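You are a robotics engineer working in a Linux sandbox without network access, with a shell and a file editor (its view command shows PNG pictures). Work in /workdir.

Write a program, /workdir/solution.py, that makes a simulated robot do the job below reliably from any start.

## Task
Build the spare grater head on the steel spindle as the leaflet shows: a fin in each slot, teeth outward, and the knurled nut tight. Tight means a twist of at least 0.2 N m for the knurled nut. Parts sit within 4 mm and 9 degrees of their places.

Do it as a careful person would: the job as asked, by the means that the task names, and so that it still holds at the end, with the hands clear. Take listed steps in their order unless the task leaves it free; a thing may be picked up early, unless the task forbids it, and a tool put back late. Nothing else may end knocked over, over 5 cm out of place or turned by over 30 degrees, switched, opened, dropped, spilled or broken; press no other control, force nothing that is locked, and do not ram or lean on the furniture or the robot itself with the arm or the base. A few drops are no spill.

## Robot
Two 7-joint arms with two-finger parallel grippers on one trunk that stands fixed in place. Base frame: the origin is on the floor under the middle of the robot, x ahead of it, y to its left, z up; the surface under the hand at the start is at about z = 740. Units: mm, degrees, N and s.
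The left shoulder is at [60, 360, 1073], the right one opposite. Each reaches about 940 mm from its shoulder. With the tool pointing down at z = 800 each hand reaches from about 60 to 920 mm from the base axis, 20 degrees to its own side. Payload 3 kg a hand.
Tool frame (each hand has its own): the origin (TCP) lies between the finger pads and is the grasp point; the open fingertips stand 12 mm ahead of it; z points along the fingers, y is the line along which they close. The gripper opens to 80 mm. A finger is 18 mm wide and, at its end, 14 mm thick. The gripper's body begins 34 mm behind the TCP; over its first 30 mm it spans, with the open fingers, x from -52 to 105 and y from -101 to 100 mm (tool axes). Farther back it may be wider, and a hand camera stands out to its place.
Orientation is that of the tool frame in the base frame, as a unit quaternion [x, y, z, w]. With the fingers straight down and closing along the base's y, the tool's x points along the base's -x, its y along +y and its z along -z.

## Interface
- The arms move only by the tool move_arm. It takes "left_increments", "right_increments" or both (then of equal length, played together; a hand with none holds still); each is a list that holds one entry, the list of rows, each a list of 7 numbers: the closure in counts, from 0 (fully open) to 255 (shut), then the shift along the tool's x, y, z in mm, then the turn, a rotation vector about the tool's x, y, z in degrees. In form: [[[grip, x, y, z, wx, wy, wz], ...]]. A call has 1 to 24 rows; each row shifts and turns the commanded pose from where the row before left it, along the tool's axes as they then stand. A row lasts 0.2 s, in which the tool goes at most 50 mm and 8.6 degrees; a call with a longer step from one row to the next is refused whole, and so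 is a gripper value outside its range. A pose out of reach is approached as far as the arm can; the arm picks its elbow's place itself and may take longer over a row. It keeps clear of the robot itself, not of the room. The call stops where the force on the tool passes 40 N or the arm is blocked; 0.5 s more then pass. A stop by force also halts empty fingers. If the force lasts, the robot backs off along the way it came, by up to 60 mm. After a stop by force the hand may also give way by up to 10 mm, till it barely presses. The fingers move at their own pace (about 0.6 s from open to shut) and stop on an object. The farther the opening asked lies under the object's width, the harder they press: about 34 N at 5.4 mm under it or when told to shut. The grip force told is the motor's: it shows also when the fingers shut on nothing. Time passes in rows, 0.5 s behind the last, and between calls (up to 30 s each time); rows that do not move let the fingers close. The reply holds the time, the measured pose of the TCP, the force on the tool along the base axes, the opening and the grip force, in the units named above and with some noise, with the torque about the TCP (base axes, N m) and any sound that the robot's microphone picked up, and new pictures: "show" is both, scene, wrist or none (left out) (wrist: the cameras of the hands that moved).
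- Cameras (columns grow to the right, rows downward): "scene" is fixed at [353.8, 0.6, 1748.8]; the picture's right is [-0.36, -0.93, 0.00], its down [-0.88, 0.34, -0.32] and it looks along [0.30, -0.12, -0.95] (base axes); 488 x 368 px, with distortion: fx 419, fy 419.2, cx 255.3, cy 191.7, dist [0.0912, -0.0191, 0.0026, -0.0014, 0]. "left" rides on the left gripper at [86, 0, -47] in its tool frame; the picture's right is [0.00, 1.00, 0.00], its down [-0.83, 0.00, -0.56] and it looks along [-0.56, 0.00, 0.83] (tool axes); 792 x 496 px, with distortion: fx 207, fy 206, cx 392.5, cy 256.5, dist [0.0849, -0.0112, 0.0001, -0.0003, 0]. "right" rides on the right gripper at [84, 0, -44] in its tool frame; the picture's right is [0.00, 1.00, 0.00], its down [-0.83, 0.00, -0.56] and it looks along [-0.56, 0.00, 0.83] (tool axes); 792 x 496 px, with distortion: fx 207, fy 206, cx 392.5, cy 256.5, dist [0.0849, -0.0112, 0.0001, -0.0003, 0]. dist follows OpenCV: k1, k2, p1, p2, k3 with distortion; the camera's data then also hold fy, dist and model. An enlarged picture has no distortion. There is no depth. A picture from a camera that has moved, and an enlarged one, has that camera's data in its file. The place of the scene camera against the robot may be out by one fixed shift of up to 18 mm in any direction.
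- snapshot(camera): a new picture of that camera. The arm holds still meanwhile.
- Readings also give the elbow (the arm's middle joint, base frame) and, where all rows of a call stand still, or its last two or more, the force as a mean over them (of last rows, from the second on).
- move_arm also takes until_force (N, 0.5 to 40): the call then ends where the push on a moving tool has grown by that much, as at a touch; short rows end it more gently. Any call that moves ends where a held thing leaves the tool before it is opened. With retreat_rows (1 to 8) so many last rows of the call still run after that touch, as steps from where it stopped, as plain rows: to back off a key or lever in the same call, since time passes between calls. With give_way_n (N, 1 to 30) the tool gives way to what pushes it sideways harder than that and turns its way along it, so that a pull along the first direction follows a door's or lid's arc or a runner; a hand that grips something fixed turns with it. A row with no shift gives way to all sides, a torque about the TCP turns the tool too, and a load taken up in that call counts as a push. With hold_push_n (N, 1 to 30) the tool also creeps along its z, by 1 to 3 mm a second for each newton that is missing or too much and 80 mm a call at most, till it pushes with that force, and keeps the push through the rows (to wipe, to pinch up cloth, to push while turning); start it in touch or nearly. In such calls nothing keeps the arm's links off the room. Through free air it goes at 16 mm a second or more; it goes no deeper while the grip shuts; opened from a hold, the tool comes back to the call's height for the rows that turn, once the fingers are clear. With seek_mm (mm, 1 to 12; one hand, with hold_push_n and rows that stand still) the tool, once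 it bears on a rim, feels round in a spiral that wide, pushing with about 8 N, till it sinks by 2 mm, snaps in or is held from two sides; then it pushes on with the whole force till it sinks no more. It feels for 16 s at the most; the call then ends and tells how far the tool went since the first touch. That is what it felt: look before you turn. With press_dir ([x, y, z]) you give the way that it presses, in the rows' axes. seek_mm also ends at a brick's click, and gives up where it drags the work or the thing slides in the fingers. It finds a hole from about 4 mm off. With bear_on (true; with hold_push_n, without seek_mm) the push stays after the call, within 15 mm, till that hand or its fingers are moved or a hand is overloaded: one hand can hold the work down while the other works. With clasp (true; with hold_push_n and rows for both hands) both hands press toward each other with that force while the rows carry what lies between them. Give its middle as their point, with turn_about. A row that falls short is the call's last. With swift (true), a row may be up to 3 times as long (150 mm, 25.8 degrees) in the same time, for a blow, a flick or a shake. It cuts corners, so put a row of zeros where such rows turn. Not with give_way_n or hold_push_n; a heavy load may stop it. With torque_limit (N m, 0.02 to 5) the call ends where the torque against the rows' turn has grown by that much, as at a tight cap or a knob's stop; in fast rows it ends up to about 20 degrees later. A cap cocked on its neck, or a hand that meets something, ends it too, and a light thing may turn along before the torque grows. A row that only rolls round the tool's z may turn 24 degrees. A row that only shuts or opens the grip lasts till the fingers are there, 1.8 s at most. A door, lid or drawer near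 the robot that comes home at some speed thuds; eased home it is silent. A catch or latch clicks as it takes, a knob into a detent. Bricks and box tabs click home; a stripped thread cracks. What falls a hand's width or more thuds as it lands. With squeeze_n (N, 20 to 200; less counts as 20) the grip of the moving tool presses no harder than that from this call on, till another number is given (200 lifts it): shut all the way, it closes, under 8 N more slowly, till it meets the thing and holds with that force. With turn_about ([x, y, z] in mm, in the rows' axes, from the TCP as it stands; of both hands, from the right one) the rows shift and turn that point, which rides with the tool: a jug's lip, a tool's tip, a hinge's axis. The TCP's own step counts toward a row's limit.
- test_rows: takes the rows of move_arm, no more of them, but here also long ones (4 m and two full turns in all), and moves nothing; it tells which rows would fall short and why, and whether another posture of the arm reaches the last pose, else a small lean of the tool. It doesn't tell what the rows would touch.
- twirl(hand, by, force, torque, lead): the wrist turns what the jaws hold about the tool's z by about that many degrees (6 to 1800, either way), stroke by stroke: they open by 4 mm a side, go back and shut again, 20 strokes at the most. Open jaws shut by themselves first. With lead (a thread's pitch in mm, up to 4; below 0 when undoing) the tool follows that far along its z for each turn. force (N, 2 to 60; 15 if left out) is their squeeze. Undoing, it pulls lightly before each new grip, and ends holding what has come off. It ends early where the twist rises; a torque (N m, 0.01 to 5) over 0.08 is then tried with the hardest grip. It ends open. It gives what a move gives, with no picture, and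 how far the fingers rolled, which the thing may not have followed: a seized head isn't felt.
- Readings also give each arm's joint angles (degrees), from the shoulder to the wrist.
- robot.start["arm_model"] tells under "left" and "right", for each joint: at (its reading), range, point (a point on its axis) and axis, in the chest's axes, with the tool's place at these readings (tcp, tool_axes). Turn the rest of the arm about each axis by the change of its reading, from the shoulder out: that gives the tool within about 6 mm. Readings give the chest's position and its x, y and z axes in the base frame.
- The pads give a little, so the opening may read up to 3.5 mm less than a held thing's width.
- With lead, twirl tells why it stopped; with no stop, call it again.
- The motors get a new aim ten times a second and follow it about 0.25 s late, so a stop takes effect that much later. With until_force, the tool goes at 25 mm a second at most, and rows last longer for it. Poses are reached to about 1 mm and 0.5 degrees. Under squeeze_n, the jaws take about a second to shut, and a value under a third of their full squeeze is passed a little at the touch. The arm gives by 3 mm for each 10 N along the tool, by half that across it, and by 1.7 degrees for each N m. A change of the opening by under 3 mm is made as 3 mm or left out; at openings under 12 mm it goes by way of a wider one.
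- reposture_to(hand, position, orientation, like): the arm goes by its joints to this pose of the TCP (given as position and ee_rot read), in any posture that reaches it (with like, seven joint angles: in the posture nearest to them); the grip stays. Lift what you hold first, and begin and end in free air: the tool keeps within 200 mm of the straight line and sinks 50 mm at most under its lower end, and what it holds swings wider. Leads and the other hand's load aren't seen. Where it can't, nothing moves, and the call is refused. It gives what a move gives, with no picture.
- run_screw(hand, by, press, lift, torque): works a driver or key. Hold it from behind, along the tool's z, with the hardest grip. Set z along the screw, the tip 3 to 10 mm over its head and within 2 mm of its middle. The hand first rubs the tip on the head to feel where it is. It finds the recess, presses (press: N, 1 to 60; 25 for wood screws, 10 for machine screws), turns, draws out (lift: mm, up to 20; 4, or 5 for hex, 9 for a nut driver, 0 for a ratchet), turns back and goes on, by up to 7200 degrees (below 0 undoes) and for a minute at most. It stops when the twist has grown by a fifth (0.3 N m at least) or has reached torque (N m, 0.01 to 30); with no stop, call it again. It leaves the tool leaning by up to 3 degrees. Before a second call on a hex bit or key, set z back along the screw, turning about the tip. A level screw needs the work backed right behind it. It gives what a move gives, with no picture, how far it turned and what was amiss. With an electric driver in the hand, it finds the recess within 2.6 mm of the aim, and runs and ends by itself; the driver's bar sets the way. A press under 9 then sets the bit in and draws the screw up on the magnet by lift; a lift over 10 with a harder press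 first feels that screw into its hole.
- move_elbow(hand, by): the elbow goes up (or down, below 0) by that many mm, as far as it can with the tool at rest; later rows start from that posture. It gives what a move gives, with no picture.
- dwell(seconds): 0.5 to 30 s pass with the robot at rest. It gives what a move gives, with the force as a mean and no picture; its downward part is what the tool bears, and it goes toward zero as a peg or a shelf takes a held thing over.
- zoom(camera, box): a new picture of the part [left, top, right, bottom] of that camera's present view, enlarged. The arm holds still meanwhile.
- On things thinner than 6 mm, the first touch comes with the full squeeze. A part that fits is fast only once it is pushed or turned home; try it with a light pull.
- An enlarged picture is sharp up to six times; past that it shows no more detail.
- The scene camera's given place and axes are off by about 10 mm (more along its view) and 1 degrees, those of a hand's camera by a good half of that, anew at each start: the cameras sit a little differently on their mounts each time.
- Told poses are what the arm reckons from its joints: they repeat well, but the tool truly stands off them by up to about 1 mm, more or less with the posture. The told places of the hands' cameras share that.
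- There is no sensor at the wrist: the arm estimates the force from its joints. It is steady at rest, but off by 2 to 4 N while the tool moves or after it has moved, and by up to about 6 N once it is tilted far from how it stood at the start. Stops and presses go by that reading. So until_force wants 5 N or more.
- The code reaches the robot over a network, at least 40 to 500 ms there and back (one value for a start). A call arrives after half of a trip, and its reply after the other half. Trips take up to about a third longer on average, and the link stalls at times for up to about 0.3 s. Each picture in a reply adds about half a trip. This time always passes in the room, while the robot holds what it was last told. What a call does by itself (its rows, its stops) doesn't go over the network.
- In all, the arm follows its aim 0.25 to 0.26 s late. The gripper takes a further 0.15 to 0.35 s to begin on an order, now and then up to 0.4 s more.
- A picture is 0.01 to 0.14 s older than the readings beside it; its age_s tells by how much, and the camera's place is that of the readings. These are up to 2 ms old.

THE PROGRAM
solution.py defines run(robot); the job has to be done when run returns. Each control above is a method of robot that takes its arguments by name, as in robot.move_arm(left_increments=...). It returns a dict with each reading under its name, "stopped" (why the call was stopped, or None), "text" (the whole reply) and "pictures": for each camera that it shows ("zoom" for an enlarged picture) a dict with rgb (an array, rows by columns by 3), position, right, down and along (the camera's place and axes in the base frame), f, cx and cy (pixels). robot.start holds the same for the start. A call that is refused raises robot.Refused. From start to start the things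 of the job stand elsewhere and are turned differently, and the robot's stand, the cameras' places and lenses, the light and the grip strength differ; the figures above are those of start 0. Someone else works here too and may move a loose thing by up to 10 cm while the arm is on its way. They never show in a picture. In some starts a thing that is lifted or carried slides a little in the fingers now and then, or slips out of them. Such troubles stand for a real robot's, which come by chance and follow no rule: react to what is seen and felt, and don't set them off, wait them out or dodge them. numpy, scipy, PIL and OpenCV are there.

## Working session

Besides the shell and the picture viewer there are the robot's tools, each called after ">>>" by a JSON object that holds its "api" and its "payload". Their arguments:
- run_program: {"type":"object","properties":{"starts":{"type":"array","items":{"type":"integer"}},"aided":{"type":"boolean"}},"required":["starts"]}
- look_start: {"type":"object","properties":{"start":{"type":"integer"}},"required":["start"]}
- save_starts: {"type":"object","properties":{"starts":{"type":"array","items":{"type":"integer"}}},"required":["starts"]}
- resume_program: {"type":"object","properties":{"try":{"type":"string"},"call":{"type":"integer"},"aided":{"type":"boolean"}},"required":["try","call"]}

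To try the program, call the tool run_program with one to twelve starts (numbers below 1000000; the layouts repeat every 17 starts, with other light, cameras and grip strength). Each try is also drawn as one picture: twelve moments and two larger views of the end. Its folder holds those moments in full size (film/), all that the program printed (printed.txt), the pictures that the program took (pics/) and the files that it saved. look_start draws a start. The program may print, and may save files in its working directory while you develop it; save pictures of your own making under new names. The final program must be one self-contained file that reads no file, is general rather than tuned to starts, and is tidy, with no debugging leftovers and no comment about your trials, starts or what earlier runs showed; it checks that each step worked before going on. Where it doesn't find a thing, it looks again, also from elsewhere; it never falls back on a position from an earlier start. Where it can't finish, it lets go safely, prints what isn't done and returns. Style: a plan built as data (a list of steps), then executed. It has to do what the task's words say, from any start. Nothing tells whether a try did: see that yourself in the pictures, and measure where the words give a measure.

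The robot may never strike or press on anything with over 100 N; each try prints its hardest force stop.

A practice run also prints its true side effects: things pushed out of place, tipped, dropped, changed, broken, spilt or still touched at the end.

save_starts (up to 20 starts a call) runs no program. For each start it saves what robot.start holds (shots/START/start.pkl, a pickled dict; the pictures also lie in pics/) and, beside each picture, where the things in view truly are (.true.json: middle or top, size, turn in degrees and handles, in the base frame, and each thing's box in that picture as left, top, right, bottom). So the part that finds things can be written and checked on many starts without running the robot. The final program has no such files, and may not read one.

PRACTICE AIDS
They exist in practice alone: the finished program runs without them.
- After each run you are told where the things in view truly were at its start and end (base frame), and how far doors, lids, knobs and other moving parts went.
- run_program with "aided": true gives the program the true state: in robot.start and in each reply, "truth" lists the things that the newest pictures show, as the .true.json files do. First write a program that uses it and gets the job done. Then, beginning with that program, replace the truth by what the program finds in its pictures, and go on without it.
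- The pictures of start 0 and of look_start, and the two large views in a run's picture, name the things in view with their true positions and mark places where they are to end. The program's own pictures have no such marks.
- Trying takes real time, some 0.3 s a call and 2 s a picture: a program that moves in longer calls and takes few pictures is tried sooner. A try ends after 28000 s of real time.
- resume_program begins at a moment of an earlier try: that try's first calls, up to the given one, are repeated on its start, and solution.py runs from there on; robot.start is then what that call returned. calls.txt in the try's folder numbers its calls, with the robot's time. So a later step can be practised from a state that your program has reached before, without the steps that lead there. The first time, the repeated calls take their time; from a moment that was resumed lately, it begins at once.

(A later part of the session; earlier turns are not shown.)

>>> {"api": "run_program", "payload": {"starts": [70,71,72,73,74,75,76,77,78,79,80,81]}}

```text
start 70: the program ran to its end; ended at 1204 s after 819 calls; force stops 0; side effects: none; picture: runs/051_start70/film.png
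truly, at the start (base frame, mm): brass back plate middle [762.0, 122.0, 760.0], turned -1.0 degrees; slotted hub middle [584.0, -277.0, 747.0], turned -144.0 degrees; toothed fin middle [596.0, 81.0, 772.0], turned 173.0 degrees; toothed fin middle [591.0, 43.0, 772.0], turned 173.0 degrees; toothed fin middle [586.0, 6.0, 772.0], turned 173.0 degrees; toothed fin middle [582.0, -32.0, 772.0], turned 173.0 degrees; toothed fin middle [577.0, -70.0, 772.0], turned 173.0 degrees; toothed fin middle [573.0, -108.0, 772.0], turned 173.0 degrees; toothed fin middle [568.0, -145.0, 772.0], turned 173.0 degrees; toothed fin middle [563.0, -183.0, 772.0], turned 173.0 degrees; nose cap middle [807.0, -266.0, 749.0], turned 93.0 degrees; fibre washer middle [687.0, 124.0, 759.0], turned -1.0 degrees; knurled nut middle [738.0, -236.0, 750.0], turned -32.0 degrees; fin holder middle [586.0, -52.0, 747.0], turned -97.0 degrees; steel spindle middle [735.0, -45.0, 825.0], turned -90.0 degrees; perforated sleeve middle [645.0, 285.0, 769.0], turned 0.0 degrees
truly, at the end (base frame, mm): brass back plate middle [735.0, -45.0, 810.0], turned -38.0 degrees; slotted hub middle [735.0, -45.0, 819.0], turned 174.0 degrees; toothed fin middle [737.0, -22.0, 844.0], turned 84.0 degrees; toothed fin middle [751.0, -62.0, 844.0], turned -51.0 degrees; toothed fin middle [716.0, -58.0, 844.0], turned -141.0 degrees; toothed fin middle [722.0, -25.0, 844.0], turned 129.0 degrees; toothed fin middle [752.0, -29.0, 844.0], turned 39.0 degrees; toothed fin middle [735.0, -68.0, 844.0], turned -96.0 degrees; toothed fin middle [713.0, -40.0, 844.0], turned 174.0 degrees; toothed fin middle [758.0, -45.0, 844.0], turned -6.0 degrees; nose cap middle [735.0, -45.0, 877.0], turned 142.0 degrees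; fibre washer middle [735.0, -45.0, 887.0], turned -60.0 degrees; knurled nut middle [735.0, -45.0, 898.0], turned 58.0 degrees; steel cup middle [605.0, 395.0, 757.0], turned 0.0 degrees; perforated sleeve middle [645.0, 285.0, 769.0], turned 0.0 degrees; steel spindle middle [735.0, -45.0, 825.0], turned -96.0 degrees
The grater head is built.

start 71: the program ran to its end; ended at 1469 s after 735 calls; force stops 0; side effects: none; picture: runs/051_start71/film.png
truly, at the start (base frame, mm): brass back plate middle [803.0, 87.0, 760.0], turned 1.0 degrees; slotted hub middle [719.0, -345.0, 747.0], turned 164.0 degrees; toothed fin middle [587.0, 144.0, 772.0], turned -175.0 degrees; toothed fin middle [591.0, 106.0, 772.0], turned -175.0 degrees; toothed fin middle [594.0, 68.0, 772.0], turned -175.0 degrees; toothed fin middle [597.0, 30.0, 772.0], turned -175.0 degrees; toothed fin middle [600.0, -7.0, 772.0], turned -175.0 degrees; toothed fin middle [603.0, -45.0, 772.0], turned -175.0 degrees; toothed fin middle [606.0, -83.0, 772.0], turned -175.0 degrees; toothed fin middle [609.0, -121.0, 772.0], turned -175.0 degrees; nose cap middle [761.0, -260.0, 749.0], turned 164.0 degrees; fibre washer middle [728.0, 85.0, 759.0], turned 1.0 degrees; knurled nut middle [529.0, -141.0, 750.0], turned -130.0 degrees; perforated sleeve middle [645.0, 235.0, 769.0], turned 0.0 degrees; drain disc middle [775.0, 190.0, 755.0], turned 0.0 degrees; washer rest middle [768.0, 86.0, 749.0], turned -89.0 degrees
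truly, at the end (base frame, mm): brass back plate middle [735.0, -95.0, 810.0], turned -51.0 degrees; slotted hub middle [735.0, -95.0, 819.0], turned 169.0 degrees; toothed fin middle [737.0, -72.0, 844.0], turned 79.0 degrees; toothed fin middle [750.0, -113.0, 844.0], turned -56.0 degrees; toothed fin middle [717.0, -109.0, 844.0], turned -146.0 degrees; toothed fin middle [723.0, -76.0, 844.0], turned 124.0 degrees; toothed fin middle [754.0, -82.0, 844.0], turned 33.0 degrees; toothed fin middle [733.0, -118.0, 844.0], turned -101.0 degrees; toothed fin middle [713.0, -89.0, 844.0], turned 169.0 degrees; toothed fin middle [758.0, -97.0, 844.0], turned -11.0 degrees; nose cap middle [735.0, -95.0, 877.0], turned 14.0 degrees; fibre washer middle [735.0, -95.0, 887.0], turned -60.0 degrees; knurled nut middle [735.0, -95.0, 898.0], turned 39.0 degrees; steel cup middle [605.0, 345.0, 757.0], turned 0.0 degrees; perforated sleeve middle [645.0, 235.0, 769.0], turned 0.0 degrees; steel spindle middle [735.0, -95.0, 825.0], turned -96.0 degrees
The grater head is built.

start 72: the program ran to its end; ended at 1029 s after 691 calls; force stops 0; side effects: none; picture: runs/051_start72/film.png
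truly, at the start (base frame, mm): brass back plate middle [735.0, 72.0, 760.0], turned 2.0 degrees; slotted hub middle [471.0, -198.0, 747.0], turned 35.0 degrees; toothed fin middle [537.0, 157.0, 772.0], turned -174.0 degrees; toothed fin middle [540.0, 120.0, 772.0], turned -174.0 degrees; toothed fin middle [544.0, 82.0, 772.0], turned -174.0 degrees; toothed fin middle [548.0, 44.0, 772.0], turned -174.0 degrees; toothed fin middle [551.0, 6.0, 772.0], turned -174.0 degrees; toothed fin middle [555.0, -32.0, 772.0], turned -174.0 degrees; toothed fin middle [559.0, -69.0, 772.0], turned -174.0 degrees; toothed fin middle [562.0, -107.0, 772.0], turned -174.0 degrees; nose cap middle [752.0, -132.0, 749.0], turned -115.0 degrees; fibre washer middle [660.0, 69.0, 759.0], turned 2.0 degrees; knurled nut middle [690.0, -307.0, 750.0], turned 40.0 degrees; perforated sleeve middle [595.0, 285.0, 769.0], turned 0.0 degrees; fin holder middle [556.0, 26.0, 747.0], turned -84.0 degrees; steel spindle middle [685.0, -45.0, 825.0], turned -90.0 degrees
truly, at the end (base frame, mm): brass back plate middle [685.0, -45.0, 810.0], turned -38.0 degrees; slotted hub middle [685.0, -45.0, 819.0], turned -6.0 degrees; toothed fin middle [690.0, -22.0, 844.0], turned 84.0 degrees; toothed fin middle [700.0, -62.0, 844.0], turned -51.0 degrees; toothed fin middle [668.0, -61.0, 844.0], turned -141.0 degrees; toothed fin middle [672.0, -25.0, 844.0], turned 129.0 degrees; toothed fin middle [702.0, -29.0, 844.0], turned 39.0 degrees; toothed fin middle [684.0, -67.0, 844.0], turned -96.0 degrees; toothed fin middle [662.0, -42.0, 844.0], turned 174.0 degrees; toothed fin middle [707.0, -49.0, 844.0], turned -6.0 degrees; nose cap middle [685.0, -45.0, 877.0], turned -80.0 degrees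; fibre washer middle [686.0, -45.0, 887.0], turned 179.0 degrees; knurled nut middle [685.0, -45.0, 898.0], turned 132.0 degrees; steel cup middle [555.0, 395.0, 757.0], turned 0.0 degrees; perforated sleeve middle [595.0, 285.0, 769.0], turned 0.0 degrees; steel spindle middle [685.0, -45.0, 825.0], turned -96.0 degrees
The grater head is built.

start 73: the program ran to its end; ended at 1057 s after 714 calls; force stops 0; side effects: none; picture: runs/051_start73/film.png
truly, at the start (base frame, mm): brass back plate middle [727.0, 130.0, 760.0], turned 4.0 degrees; slotted hub middle [603.0, -307.0, 747.0], turned 165.0 degrees; toothed fin middle [537.0, 124.0, 772.0], turned -177.0 degrees; toothed fin middle [538.0, 86.0, 772.0], turned -177.0 degrees; toothed fin middle [540.0, 48.0, 772.0], turned -177.0 degrees; toothed fin middle [542.0, 10.0, 772.0], turned -177.0 degrees; toothed fin middle [544.0, -28.0, 772.0], turned -177.0 degrees; toothed fin middle [546.0, -66.0, 772.0], turned -177.0 degrees; toothed fin middle [547.0, -104.0, 772.0], turned -177.0 degrees; toothed fin middle [549.0, -142.0, 772.0], turned -177.0 degrees; nose cap middle [626.0, -147.0, 749.0], turned 87.0 degrees; fibre washer middle [652.0, 125.0, 759.0], turned 4.0 degrees; knurled nut middle [434.0, -79.0, 750.0], turned -71.0 degrees; perforated sleeve middle [595.0, 285.0, 769.0], turned 0.0 degrees; steel cup middle [555.0, 395.0, 757.0], turned 0.0 degrees; washer rest middle [692.0, 128.0, 749.0], turned -86.0 degrees
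truly, at the end (base frame, mm): brass back plate middle [685.0, -45.0, 810.0], turned -157.0 degrees; slotted hub middle [685.0, -45.0, 819.0], turned -4.0 degrees; toothed fin middle [685.0, -22.0, 844.0], turned 86.0 degrees; toothed fin middle [699.0, -64.0, 844.0], turned -49.0 degrees; toothed fin middle [668.0, -60.0, 844.0], turned -139.0 degrees; toothed fin middle [671.0, -26.0, 844.0], turned 131.0 degrees; toothed fin middle [704.0, -31.0, 844.0], turned 41.0 degrees; toothed fin middle [684.0, -68.0, 844.0], turned -93.0 degrees; toothed fin middle [662.0, -45.0, 844.0], turned 176.0 degrees; toothed fin middle [708.0, -45.0, 844.0], turned -4.0 degrees; nose cap middle [685.0, -45.0, 877.0], turned 103.0 degrees; fibre washer middle [685.0, -45.0, 887.0], turned -12.0 degrees; knurled nut middle [685.0, -45.0, 898.0], turned 113.0 degrees; steel cup middle [555.0, 395.0, 757.0], turned 0.0 degrees; perforated sleeve middle [595.0, 285.0, 769.0], turned 0.0 degrees; steel spindle middle [685.0, -45.0, 825.0], turned -95.0 degrees
The grater head is built.

start 74: the program ran to its end; ended at 1551 s after 1000 calls; force stops 0; side effects: none; picture: runs/051_start74/film.png
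truly, at the start (base frame, mm): brass back plate middle [762.0, 118.0, 760.0], turned -10.0 degrees; slotted hub middle [616.0, -328.0, 747.0], turned 104.0 degrees; toothed fin middle [553.0, 75.0, 772.0], turned 179.0 degrees; toothed fin middle [553.0, 37.0, 772.0], turned 179.0 degrees; toothed fin middle [552.0, -1.0, 772.0], turned 179.0 degrees; toothed fin middle [552.0, -39.0, 772.0], turned 179.0 degrees; toothed fin middle [551.0, -77.0, 772.0], turned 179.0 degrees; toothed fin middle [551.0, -115.0, 772.0], turned 179.0 degrees; toothed fin middle [551.0, -153.0, 772.0], turned 179.0 degrees; toothed fin middle [550.0, -191.0, 772.0], turned 179.0 degrees; nose cap middle [805.0, 17.0, 749.0], turned -39.0 degrees; fibre washer middle [688.0, 132.0, 759.0], turned -10.0 degrees; knurled nut middle [700.0, -261.0, 750.0], turned 130.0 degrees; perforated sleeve middle [595.0, 285.0, 769.0], turned 0.0 degrees; drain disc middle [725.0, 240.0, 755.0], turned 0.0 degrees; steel cup middle [555.0, 395.0, 757.0], turned 0.0 degrees
truly, at the end (base frame, mm): brass back plate middle [685.0, -45.0, 810.0], turned -41.0 degrees; slotted hub middle [685.0, -45.0, 819.0], turned 169.0 degrees; toothed fin middle [689.0, -22.0, 844.0], turned 79.0 degrees; toothed fin middle [696.0, -65.0, 844.0], turned -56.0 degrees; toothed fin middle [666.0, -57.0, 844.0], turned -146.0 degrees; toothed fin middle [673.0, -25.0, 844.0], turned 124.0 degrees; toothed fin middle [703.0, -31.0, 844.0], turned 34.0 degrees; toothed fin middle [681.0, -67.0, 844.0], turned -100.0 degrees; toothed fin middle [663.0, -43.0, 844.0], turned 169.0 degrees; toothed fin middle [707.0, -51.0, 844.0], turned -11.0 degrees; nose cap middle [685.0, -44.0, 877.0], turned -57.0 degrees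; fibre washer middle [685.0, -44.0, 887.0], turned 144.0 degrees; knurled nut middle [685.0, -45.0, 898.0], turned -148.0 degrees; steel cup middle [555.0, 395.0, 757.0], turned 0.0 degrees; perforated sleeve middle [595.0, 285.0, 769.0], turned 0.0 degrees; steel spindle middle [685.0, -45.0, 825.0], turned -96.0 degrees
Could not put on the brass plate: the brass plate does not go down the spindle.
The grater head is built.

start 75: the program ran to its end; ended at 980 s after 719 calls; force stops 0; side effects: none; picture: runs/051_start75/film.png
truly, at the start (base frame, mm): brass back plate middle [819.0, 17.0, 760.0], turned 3.0 degrees; slotted hub middle [687.0, -353.0, 747.0], turned 97.0 degrees; toothed fin middle [528.0, 63.0, 772.0], turned -166.0 degrees; toothed fin middle [537.0, 26.0, 772.0], turned -166.0 degrees; toothed fin middle [547.0, -11.0, 772.0], turned -166.0 degrees; toothed fin middle [556.0, -48.0, 772.0], turned -166.0 degrees; toothed fin middle [565.0, -85.0, 772.0], turned -166.0 degrees; toothed fin middle [575.0, -122.0, 772.0], turned -166.0 degrees; toothed fin middle [584.0, -158.0, 772.0], turned -166.0 degrees; toothed fin middle [593.0, -195.0, 772.0], turned -166.0 degrees; nose cap middle [775.0, -236.0, 749.0], turned -135.0 degrees; fibre washer middle [745.0, 14.0, 759.0], turned 3.0 degrees; knurled nut middle [600.0, -269.0, 750.0], turned -121.0 degrees; steel spindle middle [735.0, -95.0, 825.0], turned -90.0 degrees; perforated sleeve middle [645.0, 235.0, 769.0], turned 0.0 degrees; drain disc middle [775.0, 190.0, 755.0], turned 0.0 degrees
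truly, at the end (base frame, mm): brass back plate middle [735.0, -96.0, 810.0], turned -64.0 degrees; slotted hub middle [735.0, -95.0, 819.0], turned -6.0 degrees; toothed fin middle [735.0, -72.0, 844.0], turned 84.0 degrees; toothed fin middle [749.0, -113.0, 844.0], turned -51.0 degrees; toothed fin middle [717.0, -110.0, 844.0], turned -142.0 degrees; toothed fin middle [719.0, -79.0, 844.0], turned 129.0 degrees; toothed fin middle [751.0, -79.0, 844.0], turned 39.0 degrees; toothed fin middle [732.0, -118.0, 844.0], turned -96.0 degrees; toothed fin middle [712.0, -93.0, 844.0], turned 174.0 degrees; toothed fin middle [757.0, -98.0, 844.0], turned -6.0 degrees; nose cap middle [735.0, -95.0, 877.0], turned -81.0 degrees; fibre washer middle [735.0, -95.0, 887.0], turned -30.0 degrees; knurled nut middle [735.0, -95.0, 898.0], turned 118.0 degrees; steel cup middle [605.0, 345.0, 757.0], turned 0.0 degrees; perforated sleeve middle [645.0, 235.0, 769.0], turned 0.0 degrees; steel spindle middle [735.0, -95.0, 825.0], turned -96.0 degrees
Could not put on the slotted hub: the slotted hub is not where it was.
The grater head is built.

start 76: the program ran to its end; ended at 1259 s after 802 calls; force stops 0; side effects: none; picture: runs/051_start76/film.png
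truly, at the start (base frame, mm): brass back plate middle [760.0, 43.0, 760.0], turned -19.0 degrees; slotted hub middle [541.0, -273.0, 747.0], turned -91.0 degrees; toothed fin middle [534.0, 116.0, 772.0], turned 176.0 degrees; toothed fin middle [531.0, 78.0, 772.0], turned 176.0 degrees; toothed fin middle [528.0, 40.0, 772.0], turned 176.0 degrees; toothed fin middle [525.0, 2.0, 772.0], turned 176.0 degrees; toothed fin middle [522.0, -35.0, 772.0], turned 176.0 degrees; toothed fin middle [520.0, -73.0, 772.0], turned 176.0 degrees; toothed fin middle [517.0, -111.0, 772.0], turned 176.0 degrees; toothed fin middle [514.0, -149.0, 772.0], turned 176.0 degrees; nose cap middle [634.0, -272.0, 749.0], turned -139.0 degrees; fibre washer middle [689.0, 67.0, 759.0], turned -19.0 degrees; knurled nut middle [760.0, -147.0, 750.0], turned 18.0 degrees; steel spindle middle [685.0, -95.0, 825.0], turned -90.0 degrees; perforated sleeve middle [595.0, 235.0, 769.0], turned 0.0 degrees; drain disc middle [725.0, 190.0, 755.0], turned 0.0 degrees
truly, at the end (base frame, mm): brass back plate middle [685.0, -95.0, 810.0], turned -61.0 degrees; slotted hub middle [685.0, -95.0, 819.0], turned -96.0 degrees; toothed fin middle [686.0, -71.0, 844.0], turned 84.0 degrees; toothed fin middle [683.0, -118.0, 844.0], turned -96.0 degrees; toothed fin middle [663.0, -94.0, 844.0], turned 174.0 degrees; toothed fin middle [708.0, -97.0, 844.0], turned -6.0 degrees; toothed fin middle [668.0, -109.0, 844.0], turned -141.0 degrees; toothed fin middle [671.0, -77.0, 844.0], turned 129.0 degrees; toothed fin middle [702.0, -79.0, 844.0], turned 39.0 degrees; toothed fin middle [701.0, -111.0, 844.0], turned -51.0 degrees; nose cap middle [685.0, -95.0, 877.0], turned 121.0 degrees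; fibre washer middle [685.0, -95.0, 887.0], turned 35.0 degrees; knurled nut middle [685.0, -95.0, 898.0], turned -129.0 degrees; steel cup middle [555.0, 345.0, 757.0], turned 0.0 degrees; perforated sleeve middle [595.0, 235.0, 769.0], turned 0.0 degrees; steel spindle middle [685.0, -95.0, 825.0], turned -96.0 degrees
Could not put on the slotted hub: the slotted hub is not where it was.
Could not put a fin in the slot at 225 degrees: the fin does not go into its slot.
The grater head is built.

start 77: the program ran to its end; ended at 1330 s after 845 calls; force stops 0; side effects: none; picture: runs/051_start77/film.png
truly, at the start (base frame, mm): brass back plate middle [862.0, 104.0, 760.0], turned -11.0 degrees; slotted hub middle [564.0, -212.0, 747.0], turned -70.0 degrees; toothed fin middle [704.0, 15.0, 772.0], turned 167.0 degrees; toothed fin middle [695.0, -22.0, 772.0], turned 167.0 degrees; toothed fin middle [686.0, -59.0, 772.0], turned 167.0 degrees; toothed fin middle [678.0, -96.0, 772.0], turned 167.0 degrees; toothed fin middle [669.0, -133.0, 772.0], turned 167.0 degrees; toothed fin middle [661.0, -170.0, 772.0], turned 167.0 degrees; toothed fin middle [652.0, -207.0, 772.0], turned 167.0 degrees; toothed fin middle [644.0, -244.0, 772.0], turned 167.0 degrees; nose cap middle [850.0, -280.0, 749.0], turned -51.0 degrees; fibre washer middle [788.0, 118.0, 759.0], turned -11.0 degrees; knurled nut middle [840.0, -166.0, 750.0], turned -159.0 degrees; perforated sleeve middle [695.0, 285.0, 769.0], turned 0.0 degrees; steel spindle middle [785.0, -45.0, 825.0], turned -90.0 degrees; fin holder middle [680.0, -116.0, 747.0], turned -103.0 degrees
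truly, at the end (base frame, mm): brass back plate middle [785.0, -45.0, 810.0], turned -14.0 degrees; slotted hub middle [785.0, -45.0, 819.0], turned 83.0 degrees; toothed fin middle [798.0, -65.0, 844.0], turned -52.0 degrees; toothed fin middle [767.0, -60.0, 844.0], turned -142.0 degrees; toothed fin middle [770.0, -27.0, 844.0], turned 128.0 degrees; toothed fin middle [803.0, -31.0, 844.0], turned 38.0 degrees; toothed fin middle [780.0, -68.0, 844.0], turned -97.0 degrees; toothed fin middle [762.0, -40.0, 844.0], turned 173.0 degrees; toothed fin middle [786.0, -22.0, 844.0], turned 83.0 degrees; toothed fin middle [808.0, -46.0, 844.0], turned -7.0 degrees; nose cap middle [784.0, -45.0, 877.0], turned -47.0 degrees; fibre washer middle [784.0, -45.0, 887.0], turned -27.0 degrees; knurled nut middle [785.0, -45.0, 898.0], turned -174.0 degrees; steel cup middle [655.0, 395.0, 757.0], turned 0.0 degrees; perforated sleeve middle [695.0, 285.0, 769.0], turned 0.0 degrees; fin holder middle [679.0, -118.0, 747.0], turned -103.0 degrees
Could not make room round the knurled nut: the knurled nut is not where it was.
Could not put on the slotted hub: there is no clear way to the spindle.
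The grater head is built.

start 78: the program ran to its end; ended at 1337 s after 653 calls; force stops 0; side effects: none; picture: runs/051_start78/film.png
truly, at the start (base frame, mm): brass back plate middle [647.0, 137.0, 760.0], turned -1.0 degrees; slotted hub middle [623.0, -174.0, 747.0], turned 94.0 degrees; toothed fin middle [508.0, 51.0, 772.0], turned 177.0 degrees; toothed fin middle [505.0, 13.0, 772.0], turned 177.0 degrees; toothed fin middle [503.0, -25.0, 772.0], turned 177.0 degrees; toothed fin middle [501.0, -63.0, 772.0], turned 177.0 degrees; toothed fin middle [498.0, -101.0, 772.0], turned 177.0 degrees; toothed fin middle [496.0, -139.0, 772.0], turned 177.0 degrees; toothed fin middle [494.0, -177.0, 772.0], turned 177.0 degrees; toothed fin middle [492.0, -214.0, 772.0], turned 177.0 degrees; nose cap middle [394.0, 47.0, 749.0], turned -104.0 degrees; fibre washer middle [572.0, 138.0, 759.0], turned -1.0 degrees; knurled nut middle [579.0, 54.0, 750.0], turned 94.0 degrees; perforated sleeve middle [545.0, 285.0, 769.0], turned 0.0 degrees; drain disc middle [675.0, 240.0, 755.0], turned 0.0 degrees; washer rest middle [612.0, 137.0, 749.0], turned -91.0 degrees
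truly, at the end (base frame, mm): brass back plate middle [635.0, -45.0, 810.0], turned -177.0 degrees; slotted hub middle [635.0, -45.0, 819.0], turned 80.0 degrees; toothed fin middle [637.0, -22.0, 844.0], turned 80.0 degrees; toothed fin middle [646.0, -65.0, 844.0], turned -55.0 degrees; toothed fin middle [618.0, -59.0, 844.0], turned -145.0 degrees; toothed fin middle [622.0, -26.0, 844.0], turned 124.0 degrees; toothed fin middle [653.0, -32.0, 844.0], turned 35.0 degrees; toothed fin middle [630.0, -67.0, 844.0], turned -101.0 degrees; toothed fin middle [612.0, -43.0, 844.0], turned 170.0 degrees; toothed fin middle [658.0, -49.0, 844.0], turned -10.0 degrees; nose cap middle [636.0, -45.0, 877.0], turned 116.0 degrees; fibre washer middle [636.0, -45.0, 887.0], turned -12.0 degrees; knurled nut middle [635.0, -45.0, 898.0], turned 86.0 degrees; steel cup middle [505.0, 395.0, 757.0], turned 0.0 degrees; perforated sleeve middle [545.0, 285.0, 769.0], turned 0.0 degrees; head leaflet middle [880.0, -237.0, 873.0], turned -89.0 degrees
The grater head is built.

start 79: the program ran to its end; ended at 1373 s after 879 calls; force stops 0; side effects: none; picture: runs/051_start79/film.png
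truly, at the start (base frame, mm): brass back plate middle [624.0, 126.0, 760.0], turned 24.0 degrees; slotted hub middle [767.0, 67.0, 747.0], turned -98.0 degrees; toothed fin middle [547.0, -40.0, 772.0], turned -170.0 degrees; toothed fin middle [554.0, -77.0, 772.0], turned -170.0 degrees; toothed fin middle [561.0, -115.0, 772.0], turned -170.0 degrees; toothed fin middle [568.0, -152.0, 772.0], turned -170.0 degrees; toothed fin middle [574.0, -189.0, 772.0], turned -170.0 degrees; toothed fin middle [581.0, -227.0, 772.0], turned -170.0 degrees; toothed fin middle [588.0, -264.0, 772.0], turned -170.0 degrees; toothed fin middle [595.0, -302.0, 772.0], turned -170.0 degrees; nose cap middle [697.0, -162.0, 749.0], turned -12.0 degrees; fibre washer middle [556.0, 96.0, 759.0], turned 24.0 degrees; knurled nut middle [601.0, -369.0, 750.0], turned 163.0 degrees; fin holder middle [577.0, -170.0, 747.0], turned -80.0 degrees; head leaflet middle [873.0, -248.0, 873.0], turned -93.0 degrees; washer rest middle [592.0, 112.0, 749.0], turned -66.0 degrees
truly, at the end (base frame, mm): brass back plate middle [685.0, -45.0, 810.0], turned -34.0 degrees; slotted hub middle [685.0, -45.0, 819.0], turned -97.0 degrees; toothed fin middle [686.0, -22.0, 844.0], turned 83.0 degrees; toothed fin middle [684.0, -69.0, 844.0], turned -97.0 degrees; toothed fin middle [662.0, -40.0, 844.0], turned 173.0 degrees; toothed fin middle [708.0, -48.0, 844.0], turned -7.0 degrees; toothed fin middle [666.0, -58.0, 844.0], turned -142.0 degrees; toothed fin middle [671.0, -27.0, 844.0], turned 128.0 degrees; toothed fin middle [704.0, -33.0, 844.0], turned 38.0 degrees; toothed fin middle [701.0, -62.0, 844.0], turned -52.0 degrees; nose cap middle [685.0, -45.0, 877.0], turned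 57.0 degrees; fibre washer middle [685.0, -46.0, 887.0], turned 28.0 degrees; knurled nut middle [685.0, -45.0, 898.0], turned 62.0 degrees; steel cup middle [555.0, 395.0, 757.0], turned 0.0 degrees; perforated sleeve middle [595.0, 285.0, 769.0], turned 0.0 degrees; fin holder middle [578.0, -174.0, 747.0], turned -80.0 degrees
Could not put a fin in the slot at 45 degrees: the fin does not go into its slot.
The grater head is built.

start 80: the program ran to its end; ended at 3470 s after 2194 calls; force stops 1, the hardest at 40 N; side effects: none; picture: runs/051_start80/film.png
truly, at the start (base frame, mm): brass back plate middle [713.0, 46.0, 760.0], turned -14.0 degrees; slotted hub middle [395.0, -85.0, 747.0], turned 36.0 degrees; toothed fin middle [501.0, 38.0, 772.0], turned -179.0 degrees; toothed fin middle [502.0, 0.0, 772.0], turned -179.0 degrees; toothed fin middle [502.0, -38.0, 772.0], turned -179.0 degrees; toothed fin middle [503.0, -76.0, 772.0], turned -179.0 degrees; toothed fin middle [503.0, -114.0, 772.0], turned -179.0 degrees; toothed fin middle [504.0, -152.0, 772.0], turned -179.0 degrees; toothed fin middle [504.0, -190.0, 772.0], turned -179.0 degrees; toothed fin middle [505.0, -228.0, 772.0], turned -179.0 degrees; nose cap middle [381.0, -218.0, 749.0], turned 28.0 degrees; fibre washer middle [641.0, 64.0, 759.0], turned -14.0 degrees; knurled nut middle [651.0, -206.0, 750.0], turned 141.0 degrees; perforated sleeve middle [545.0, 235.0, 769.0], turned 0.0 degrees; steel spindle middle [635.0, -95.0, 825.0], turned -90.0 degrees; drain disc middle [675.0, 190.0, 755.0], turned 0.0 degrees
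truly, at the end (base frame, mm): brass back plate middle [635.0, -95.0, 810.0], turned -166.0 degrees; slotted hub middle [635.0, -95.0, 819.0], turned -8.0 degrees; toothed fin middle [640.0, -73.0, 844.0], turned 82.0 degrees; toothed fin middle [623.0, -76.0, 844.0], turned 127.0 degrees; toothed fin middle [655.0, -83.0, 844.0], turned 37.0 degrees; toothed fin middle [615.0, -108.0, 844.0], turned -143.0 degrees; toothed fin middle [650.0, -113.0, 844.0], turned -53.0 degrees; toothed fin middle [632.0, -118.0, 844.0], turned -98.0 degrees; toothed fin middle [611.0, -93.0, 844.0], turned 172.0 degrees; toothed fin middle [657.0, -98.0, 844.0], turned -8.0 degrees; nose cap middle [635.0, -95.0, 877.0], turned 130.0 degrees; fibre washer middle [635.0, -96.0, 887.0], turned 130.0 degrees; knurled nut middle [635.0, -95.0, 898.0], turned 5.0 degrees; head leaflet middle [806.0, -300.0, 873.0], turned -89.0 degrees; steel cup middle [505.0, 345.0, 757.0], turned 0.0 degrees; perforated sleeve middle [545.0, 235.0, 769.0], turned 0.0 degrees
Could not put a fin in the slot at 45 degrees: what the right hand held has slipped out.
Could not put a fin in the slot at 45 degrees: what the right hand held has slipped out.
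Could not put a fin in the slot at 225 degrees: what the right hand held has slipped out.
Could not put a fin in the slot at 225 degrees: the fin does not go into its slot.
Could not put a fin in the slot at 225 degrees: what the left hand held has slipped out.
Could not put a fin in the slot at 315 degrees: the fin does not go into its slot.
Could not put a fin in the slot at 315 degrees: the fin does not go into its slot.
Could not put a fin in the slot at 315 degrees: the fin does not go into its slot.
Could not put a fin in the slot at 315 degrees: what the left hand held has slipped out.
Could not put a fin in the slot at 315 degrees: what the right hand held has slipped out.
Could not put a fin in the slot at 315 degrees: what the left hand held has slipped out.
The grater head is built.

start 81: the program ran to its end; ended at 1278 s after 728 calls; force stops 0; side effects: none; picture: runs/051_start81/film.png
truly, at the start (base frame, mm): brass back plate middle [697.0, 17.0, 760.0], turned 2.0 degrees; slotted hub middle [653.0, -267.0, 747.0], turned 150.0 degrees; toothed fin middle [485.0, -12.0, 772.0], turned 175.0 degrees; toothed fin middle [482.0, -50.0, 772.0], turned 175.0 degrees; toothed fin middle [479.0, -88.0, 772.0], turned 175.0 degrees; toothed fin middle [476.0, -126.0, 772.0], turned 175.0 degrees; toothed fin middle [473.0, -164.0, 772.0], turned 175.0 degrees; toothed fin middle [470.0, -202.0, 772.0], turned 175.0 degrees; toothed fin middle [467.0, -239.0, 772.0], turned 175.0 degrees; toothed fin middle [464.0, -277.0, 772.0], turned 175.0 degrees; nose cap middle [733.0, -142.0, 749.0], turned 122.0 degrees; fibre washer middle [622.0, 15.0, 759.0], turned 2.0 degrees; knurled nut middle [763.0, -61.0, 750.0], turned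 -20.0 degrees; perforated sleeve middle [545.0, 185.0, 769.0], turned 0.0 degrees; steel spindle middle [635.0, -145.0, 825.0], turned -90.0 degrees; drain disc middle [675.0, 140.0, 755.0], turned 0.0 degrees
truly, at the end (base frame, mm): brass back plate middle [636.0, -145.0, 810.0], turned -144.0 degrees; slotted hub middle [635.0, -145.0, 819.0], turned -5.0 degrees; toothed fin middle [637.0, -122.0, 844.0], turned 85.0 degrees; toothed fin middle [658.0, -147.0, 844.0], turned -5.0 degrees; toothed fin middle [633.0, -168.0, 844.0], turned -95.0 degrees; toothed fin middle [613.0, -143.0, 844.0], turned 175.0 degrees; toothed fin middle [651.0, -162.0, 844.0], turned -50.0 degrees; toothed fin middle [619.0, -161.0, 844.0], turned -140.0 degrees; toothed fin middle [619.0, -129.0, 844.0], turned 130.0 degrees; toothed fin middle [652.0, -129.0, 844.0], turned 40.0 degrees; nose cap middle [635.0, -145.0, 877.0], turned 80.0 degrees; fibre washer middle [635.0, -144.0, 887.0], turned -31.0 degrees; knurled nut middle [635.0, -145.0, 898.0], turned -11.0 degrees; steel spindle middle [635.0, -145.0, 825.0], turned -96.0 degrees; steel cup middle [505.0, 295.0, 757.0], turned 0.0 degrees; perforated sleeve middle [545.0, 185.0, 769.0], turned 0.0 degrees
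The grater head is built.
```

```bash
cd /workdir && diff -rq dev/src dev/src_051; grep -n "^==\|TROUBLE\|SLIP\|^stray\|^side\|^!!\|^down\|^offered\|^taking\|^shut\|^pinch\|^drag\|^base\|^fin \|chose the fin holder" runs/051_start80/log.txt | sed -n '/slot at 45/,$p' | cut -c1-165 | head -150
```

```text
166:== put a fin in the slot at 45 degrees
170:fin 4 [508.98 -96.46 740.71] -179.24 0.93 [-0.14  0.01  0.13] 0.93
173:shut 0.80 29.50 [-21.48  -0.07  40.96  -0.   179.94] [ 494.3 -116.2  785.9] 514.10
174:!! call 391 stopped in row 8 (right hand): the held thing left the tool; the commanded pose is now the measured one {} 1, -0.0001, 1.0]] / heard: thud / stopped 
175:SLIP fin [575.7 -94.2 951. ] 522.50
176:TROUBLE put a fin in the slot at 45 degrees: what the right hand held has slipped out.
196:fin 4 [509.2  -97.55 740.34] -179.25 0.80 [-0.02  0.    0.01] 0.19
200:fin 3 [509.1  -97.51 740.47] -179.26 0.94 [-0.2  -0.    0.15] 1.00
205:shut 0.80 29.00 [ -21.22   -0.16   41.59    0.23 -179.71] [494.4 -78.7 786.3] 594.90
206:!! call 452 stopped in row 1 (right hand): the held thing left the tool; the commanded pose is now the measured one {} 001, 1.0]] / heard: thud / stopped in row 
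207:SLIP fin [504.5 -71.4 952.6] 598.80
208:TROUBLE put a fin in the slot at 45 degrees: what the right hand held has slipped out.
228:fin 3 [509.27 -97.81 740.3 ] -179.26 0.68 [-0.2  -0.26  0.09] 0.19
232:fin 2 [509.13 -97.64 740.33] -179.25 0.90 [-0.28  0.    0.13] 0.96
237:shut 1.40 29.10 [-21.44  -0.12  41.3    0.11 179.94] [493.8 -40.3 784.9] 672.80
240:base [634.15 -94.69 813.24] -0.67 0.30
244:down [0.4 0. ] [ 0.58  0.17 -0.95] False [1.3, -1.4, 0.1]
249:== put a fin in the slot at 135 degrees
253:fin 1 [509.08 -97.17 740.6 ] -179.26 0.94 [-0.23 -0.    0.12] 1.00
258:shut 1.10 29.10 [-20.91  -0.04  41.43  -0.11 179.84] [493.6  -2.5 786.2] 730.80
261:base [634.33 -95.32 813.02] -0.62 0.35
266:down [0.4 0. ] [ 0.82 -0.5   0.02] False [-0.8, 0.6, 3.7]
270:== put a fin in the slot at 225 degrees
285:stray [462.   -72.   739.93] [461.37 -70.52 753.31] -178.44 tilt 88.18 0.84
288:stray [ 608.   -178.    739.93] [ 607.56 -176.92  741.97] -59.24 tilt 2.65 0.95
291:drag [-60.   103.92  -0.  ] [461.7 -69.3 778.3] [461.37 -70.52 767.21]
295:stray [453.87 -57.53 739.93] [461.42 -60.65 748.33] 175.77 tilt 24.56 0.78
298:drag [-80.   0.  -0.] [454.9 -63.2 762.3] [454.17 -63.34 747.79]
302:stray [381.42 -60.65 739.93] [398.64 -62.52 741.7 ] -179.28 tilt 1.03 0.82
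309:pinch 24.90 17.30 [405.3 -62.2 752.3] 963.90
311:offered [ 1.    0.   -0.04  2.   -0.    1.   -0.01 -0.05  0.04  0.01  1.   -0.03] 0.85 [17.1, 9.9, 5.7, 140.2, 109.7, 77.8, -152.4]
312:taking [ 1.    0.    0.   -2.37 -0.    1.    0.01 -0.6  -0.   -0.01  1.    1.88] 0.74
317:shut 0.80 29.00 [19.73  0.22 45.88  1.85 -0.12] [ 475.9  -13.  1027.9] 995.00
318:chose the fin holder right [493.3   -4.83 803.14 180.12   1.85] clear 16 strain 0.83
319:!! call 703 stopped in row 5 (right hand): the held thing left the tool; the commanded pose is now the measured one {} .0001, 0.0, 1.0]] / heard: thud / stopped 
320:SLIP fin [ 546.4 -157.3  960.6] 1017.00
321:TROUBLE put a fin in the slot at 225 degrees: what the right hand held has slipped out.
352:stray [ 554.   -146.    739.93] [ 556.76 -148.48  741.98] 97.12 tilt 1.40 0.85
356:stray [ 606.   -178.    739.93] [ 607.2  -176.92  741.95] -59.19 tilt 2.32 0.97
361:drag [  -0. -120.   -0.] [ 555.9 -148.7  755.5] [ 556.49 -147.96  744.95]
365:stray [ 556.76 -268.48  739.93] [ 558.86 -262.25  740.95] 96.68 tilt 2.48 0.90
372:pinch 24.90 17.10 [ 560.1 -268.2  752. ] 1238.30
374:offered [ 1.    0.   -0.02  0.09 -0.    1.    0.   -0.23  0.02 -0.    1.    0.36] 0.82 [-0.7, 11.1, 23.9, 139.7, 107.8, 74.8, -152.7]
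375:taking [ 1.   -0.01  0.01  1.07  0.01  1.   -0.    0.58 -0.01  0.    1.    0.07] 0.82
378:shut 0.80 29.30 [21.97 -0.11 45.59  0.04  0.25] [ 479.7   12.9 1024.3] 1263.80
379:chose the fin holder left [ 492.5    -5.01  803.51 -180.25    0.04] clear 16 strain 0.81
381:base [511.1  -99.27 740.7 ] -179.46 0.98
386:down [0.4 0. ] [ 0.55  0.58 11.55] True [-0.5, 2.3, -0.5]
389:down [-0.9  0. ] [-1.26 -0.   11.55] True [-0.8, 1.2, 0.4]
394:down [1.7 0. ] [ 1.35  0.67 11.35] True [0.5, 1.7, -0.4]
397:down [ 0.4 -0.8] [ 0.04 -0.12 11.45] True [-1.7, 0.8, -1.2]
402:down [0.4 0.8] [ 0.15  1.08 11.45] True [-0.7, 1.9, 0.4]
407:down [3 0] [ 2.74  0.36 11.25] True [-2.9, 2.5, -0.5]
410:down [-2.2  0. ] [-2.66  0.02 11.45] True [-1.9, 0.6, -0.8]
415:down [ 1.7 -0.8] [ 2.23 -0.94 11.35] True [-1.6, 1.8, 0.8]
418:down [1.7 0.8] [ 1.45  1.27 11.25] True [-1.2, 1.8, -0.5]
423:down [-0.9 -0.8] [-1.37 -0.9  11.35] True [-2.5, 0.4, -0.5]
428:down [-0.9  0.8] [-1.95  1.01 11.25] True [-1.6, 1.0, 0.0]
429:TROUBLE put a fin in the slot at 225 degrees: the fin does not go into its slot.
432:!! call 947 stopped in row 4 (left hand): the held thing left the tool; the commanded pose is now the measured one {} 0.0, 1.0]] / stopped in row 4 (left hand): 
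433:SLIP fin [492.1  -4.8 839.2] 1402.60
434:TROUBLE put a fin in the slot at 225 degrees: what the left hand held has slipped out.
466:stray [456.   -26.   739.93] [452.8  -23.7  740.52] -167.61 tilt 3.10 0.90
470:stray [ 608.   -178.    739.93] [ 607.17 -176.97  741.38] -59.29 tilt 1.48 0.97
476:pinch 24.90 19.70 [461.3 -25.  752.2] 1573.80
478:offered [ 1.   -0.   -0.03 -1.32  0.    1.    0.01  0.17  0.03 -0.01  1.   -1.06] 0.80 [40.0, 10.8, -17.8, 140.0, 111.0, 81.9, -151.0]
479:taking [ 1.   -0.    0.   -0.17  0.    1.   -0.   -0.56 -0.    0.    1.   -0.35] 0.81
484:shut 0.80 28.50 [-19.89  -0.12  46.46  -1.42 179.72] [ 464.6  -11.7 1024.3] 1604.20
485:chose the fin holder right [495.46  -4.99 803.88   0.28  -1.42] clear 16 strain 0.83
487:base [509.83 -98.02 740.63] -179.45 0.93
492:down [0.4 0. ] [ 0.11 -0.54  8.82] True [0.7, -0.5, 1.1]
497:down [-0.9  0. ] [-2.09 -0.21 -0.68] False [1.2, -1.4, 1.1]
502:fin 1 [509.39 -97.93 740.58] -179.35 0.87 [ 0.08  0.05 -0.  ] 0.68
506:shut 1.40 29.00 [-21.16  -0.04  40.46  -0.11 179.82] [492.8  -3.3 786. ] 1666.40
508:base [633.65 -95.86 813.74] -0.68 0.27
513:down [0.4 0. ] [ 0.37 -0.53  0.33] False [-0.9, -0.1, 2.5]
517:== put a fin in the slot at 315 degrees
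532:stray [ 606.   -178.    739.93] [ 607.4  -176.98  741.31] -59.29 tilt 1.49 0.96
538:drag [ -0. -80.  -0.] [ 605.7 -176.   755.4] [ 606.63 -176.09  744.22]
542:stray [ 607.4  -256.98  739.93] [ 610.19 -255.65  742.31] -60.09 tilt 2.97 0.93
547:pinch 24.90 19.10 [ 607.4 -250.8  751.9] 1826.20
549:offered [ 1.    0.   -0.02 -0.22 -0.    1.    0.01 -0.    0.02 -0.01  1.    0.42] 0.80 [14.1, 10.3, 8.4, 139.8, 108.6, 77.9, -152.4]
550:taking [ 1.   -0.01  0.01  0.83  0.01  1.   -0.    0.78 -0.01  0.    1.   -0.04] 0.81
555:shut 0.80 29.00 [20.38 -0.33 45.95  0.87  0.1 ] [ 478.2   11.1 1024.8] 1859.80
556:chose the fin holder left [ 495.42   -5.3   803.56 -180.1     0.87] clear 16 strain 0.82
558:base [511.04 -99.85 740.98] -179.43 0.95
562:down [0.4 0. ] [-0.32  0.67  9.51] True [0.5, 0.4, -1.0]
567:down [-0.9  0. ] [-0.73 -0.23  9.71] True [-1.0, 3.4, 0.2]
570:down [1.7 0. ] [1.48 0.25 9.51] True [-2.0, 2.1, -1.0]
573:down [ 0.4 -0.8] [-0.13 -0.34  9.51] True [-0.6, 2.3, -1.9]
578:down [0.4 0.8] [-0.01  1.06  9.61] True [-1.3, 1.5, -0.9]
582:down [3 0] [3.18 0.14 9.61] True [-1.9, 2.2, -0.9]
587:down [-2.2  0. ] [-2.32  0.69  9.31] True [-1.5, 1.9, -0.3]
592:down [ 1.7 -0.8] [ 1.18 -0.05  9.21] True [-0.9, 2.8, -0.9]
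597:down [1.7 0.8] [1.29 1.05 9.31] True [-1.8, 0.9, -0.2]
602:down [-0.9 -0.8] [-0.92 -0.13  9.51] True [-1.3, 1.7, 0.5]
607:down [-0.9  0.8] [-0.21  1.37  9.41] True [-2.7, 2.4, -0.6]
608:TROUBLE put a fin in the slot at 315 degrees: the fin does not go into its slot.
612:side [20.38 -0.33 45.95  0.87  0.1 ] [-1.95  0.36  4.77  4.57  0.01] 0.75
613:chose the fin holder left [ 493.35   -4.93  806.66 -180.11    5.44] clear 16 strain 0.85
615:base [511.09 -99.9  741.02] -179.52 0.98
619:down [0.4 0. ] [0.08 0.47 8.91] True [-0.3, 0.8, -0.7]
624:down [-0.9  0. ] [-1.21  0.58  8.71] True [-2.7, 2.7, -0.9]
629:down [1.7 0. ] [2.28 0.15 8.71] True [-0.7, 2.1, 0.3]
634:down [ 0.4 -0.8] [ 0.58 -0.33  8.71] True [-3.1, 2.0, 0.4]
637:down [0.4 0.8] [-0.01  1.07  8.81] True [-1.7, 2.1, 0.4]
642:down [3 0] [2.69 0.85 8.91] True [-0.4, 2.7, -0.5]
647:down [-2.2  0. ] [-2.42  0.49  8.81] True [-1.2, 2.6, 0.0]
652:down [ 1.7 -0.8] [ 1.37 -0.84  8.81] True [-1.4, 2.6, -0.4]
655:down [1.7 0.8] [1.39 1.06 8.51] True [-0.4, 1.5, -1.4]
659:down [-0.9 -0.8] [-1.02 -0.42  8.71] True [-2.4, 0.7, -1.2]
664:down [-0.9  0.8] [-1.11  1.48  8.61] True [-0.8, -0.1, -0.3]
665:TROUBLE put a fin in the slot at 315 degrees: the fin does not go into its slot.
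669:side [18.43  0.03 50.71  5.44  0.11] [-1.69  0.02  3.32  2.63  0.02] 0.71
670:chose the fin holder left [ 492.34   -4.89  809.07 -180.13    8.07] clear 16 strain 0.87
672:base [511.23 -99.98 740.98] -179.54 0.99
675:down [0.4 0. ] [0.14 0.4  8.41] True [-2.4, 2.0, 0.7]
679:down [-0.9  0. ] [-1.16  0.61  8.21] True [-2.5, 1.6, -1.5]
683:down [1.7 0. ] [1.34 0.79 8.41] True [-2.1, 2.6, -1.5]
686:down [ 0.4 -0.8] [ 0.33 -1.2   8.11] True [-1.8, 0.1, -0.3]
690:down [0.4 0.8] [0.05 1.7  8.01] True [-2.9, -0.3, -0.1]
695:down [3 0] [2.74 0.48 8.11] True [-2.3, 0.5, -0.6]
700:down [-2.2  0. ] [-2.36 -0.28  8.11] True [-2.3, 1.9, -1.7]
705:down [ 1.7 -0.8] [ 2.04 -0.11  8.11] True [-1.5, 2.7, -1.5]
710:down [1.7 0.8] [1.34 0.59 7.91] True [-1.6, 1.1, -0.7]
713:down [-0.9 -0.8] [-1.07 -0.59  8.01] True [-2.9, 1.8, -0.4]
718:down [-0.9  0.8] [-1.26  1.72  8.11] True [-1.7, 3.2, -1.3]
719:TROUBLE put a fin in the slot at 315 degrees: the fin does not go into its slot.
722:SLIP fin [470.8  -0.5 999.8] 2302.00
723:TROUBLE put a fin in the slot at 315 degrees: what the left hand held has slipped out.
754:stray [466.   -38.   739.93] [467.31 -36.72 741.79] -103.05 tilt 1.65 0.93
761:pinch 55.20 16.40 [460.2 -35.6 752.2] 2426.90
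766:stray [420.    90.   739.93] [420.43  89.16 741.27] -89.46 tilt 3.17 0.86
772:pinch 24.90 19.90 [421.5  94.6 752.2] 2477.70
774:offered [ 1.   -0.   -0.03  1.17  0.    1.   -0.01 -0.    0.03  0.01  1.    0.54] 0.81 [13.7, 10.8, 8.6, 140.2, 109.3, 78.4, -153.5]
775:taking [ 1.    0.    0.01 -2.32 -0.    1.    0.01 -0.68 -0.01 -0.01  1.    0.59] 0.78
778:shut 0.80 28.90 [20.77  0.06 46.36  1.1  -0.29] [ 476.5   -8.9 1021.3] 2503.30
779:chose the fin holder right [494.85  -7.04 803.88 180.29   1.1 ] clear 16 strain 0.82
780:!! call 1716 stopped in row 8 (right hand): the held thing left the tool; the commanded pose is now the measured one {} 001, 1.0]] / stopped in row 8 (right hand
781:SLIP fin [496.9 -13.9 879.6] 2528.30
782:TROUBLE put a fin in the slot at 315 degrees: what the right hand held has slipped out.
814:stray [460.   -20.   739.93] [465.56 -21.59 754.09] 165.86 tilt 89.79 0.84
818:drag [ -60.   -103.92   -0.  ] [465.4 -22.6 778.7] [465.56 -21.59 768.7 ]
819:!! call 1795 stopped in row 12 (left hand): the force on the tool passed its limit at 40 N (the readings are from after the stop); the commanded pose is now the 
823:stray [458.06 -34.58 739.93] [463.04 -29.34 748.02] 161.70 tilt 22.38 0.75
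826:drag [-103.92  -60.     -0.  ] [456.9 -25.  762.5] [456.93 -24.59 747.81]
830:stray [359.11 -89.34 739.93] [384.08 -77.29 741.41] 161.41 tilt 0.84 0.80
838:pinch 24.90 17.20 [390.9 -80.7 752.3] 2762.20
840:!! call 1837 stopped in row 6 (left hand): the held thing left the tool; the commanded pose is now the measured one {} 0.0, 1.0]] / heard: thud / stops so far: 1
841:SLIP fin [468.5  -0.7 999.8] 2771.50
```

```bash
cd /workdir && for s in 74 76 77 79; do echo "=== $s"; grep -n -B9 -A9 "TROUBLE" runs/051_start$s/log.txt | grep -v "settle\|peaks\|-at \|elbow\|recover\|survey" | cut -c1-150 | head -24; done
```

```text
=== 74
133-down [ 0.7  -1.21 -0.  ] [ 0.95 -1.39] 85.10 True [0.5, 0.6, -1.4]
138-down [ 1.21 -0.7  -0.  ] [ 1.35 -0.79] 84.60 True [-0.9, -0.7, -0.4]
139:TROUBLE put on the brass plate: the brass plate does not go down the spindle.
142-chose the spindle left [ 682.65  -45.62  826.09 -165.     37.52] clear 16 strain 0.91
146-tip [ 1.89 -1.84  1.25] 0.58
147-hold [-0.71  0.17  0.66  3.37 -0.  ] 0.58 55.80
=== 76
66-down [ 0.  0. -0.] [ 0.45 -0.6 ] 75.12 False [-1.3, 1.4, -0.5]
67-chose a view of the spindle right [631.49 -43.51 937.33 140.    12.  ] clear 16 strain 0.77
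69-seat brass plate [ 0.43 -0.79  2.35] 0.16 0.85
70-== put on the slotted hub
71-chose the slotted hub right [ 543.54 -274.67  757.27  -60.     38.  ] clear 10 strain 0.70
74-found slotted hub [ 541.7  -273.46  739.86] -0.85 0.00
75:TROUBLE put on the slotted hub: the slotted hub is not where it was.
--
257-shut 1.10 25.20 [ -21.81   -0.04   40.76    0.   -179.92] [518.7  39.6 786.3] 720.80
259-base [685.57 -94.7  813.9 ] -44.81 0.28
264-down [0.4 0. ] [ 0.2  -0.6  14.33] True [0.2, -1.9, 0.8]
265:TROUBLE put a fin in the slot at 225 degrees: the fin does not go into its slot.
269-side [ -21.81   -0.04   40.76    0.   -179.92] [ 5.1   0.05  7.75 -7.3   0.01] 0.79
270-chose the fin holder right [514.81   1.26 805.21  -4.32  -7.29] clear 16 strain 0.86
272-base [529.54 -18.37 741.19] 175.76 0.98
=== 77
33-chose a view of the spindle's stand left [646.72 -84.89 975.13  14.14   0.  ] clear 16 strain 0.92
35-chose a view of the spindle's stand left [734.85 -32.32 975.13 -19.2    0.  ] clear 16 strain 0.98
37-stand left [  0.07   0.44  -0.25   0.32  -0.04   0.01 784.58 -45.01 739.86   0.13] 0.85 4
38-== make room round the knurled nut
39-chose the knurled nut right [ 838.35 -168.44  756.67   15.    -20.  ] clear 10 strain 0.93
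41-found knurled nut [ 839.43 -166.97  741.09] 0.00 0.00
42:TROUBLE make room round the knurled nut: the knurled nut is not where it was.
--
104-found slotted hub [ 564.92 -211.71  740.18] 20.22 0.96
105-chose the slotted hub right [ 563.38 -209.05  757.44  120.     38.  ] clear 6 strain 0.91
107-found slotted hub [ 565.   -211.75  740.03] 20.22 0.94
110-shut 55.00 32.90 [ -7.92  -0.01  15.6   38.03 -99.85] [ 563.3 -208.9  757.3] 340.30
111-chose a free place right [ 462.89 -117.08  770.62  120.     38.03] clear 16 strain 0.82
113:TROUBLE put on the slotted hub: there is no clear way to the spindle.
=== 79
183-fin 3 [ 577.29 -171.66  740.9 ] -169.95 0.92 [-0.08  0.    0.14] 0.90
187-shut 0.70 35.30 [-21.25   0.16  41.89  -0.08 179.96] [ 559.5 -155.6  787.1] 574.30
189-base [685.28 -46.5  813.58] -44.64 0.37
191-down [0.4 0. ] [ 1.6   0.35 13.51] True [0.5, 0.9, -0.4]
192:TROUBLE put a fin in the slot at 45 degrees: the fin does not go into its slot.
196-side [-21.25   0.16  41.89  -0.08 179.96] [ 2.29 -0.15  6.   -4.01 -0.  ] 0.79
197-chose the fin holder right [ 558.39 -155.74  805.32   10.1    -4.09] clear 10 strain 0.87
199-base [ 577.37 -171.73  741.02] -169.96 0.97
```

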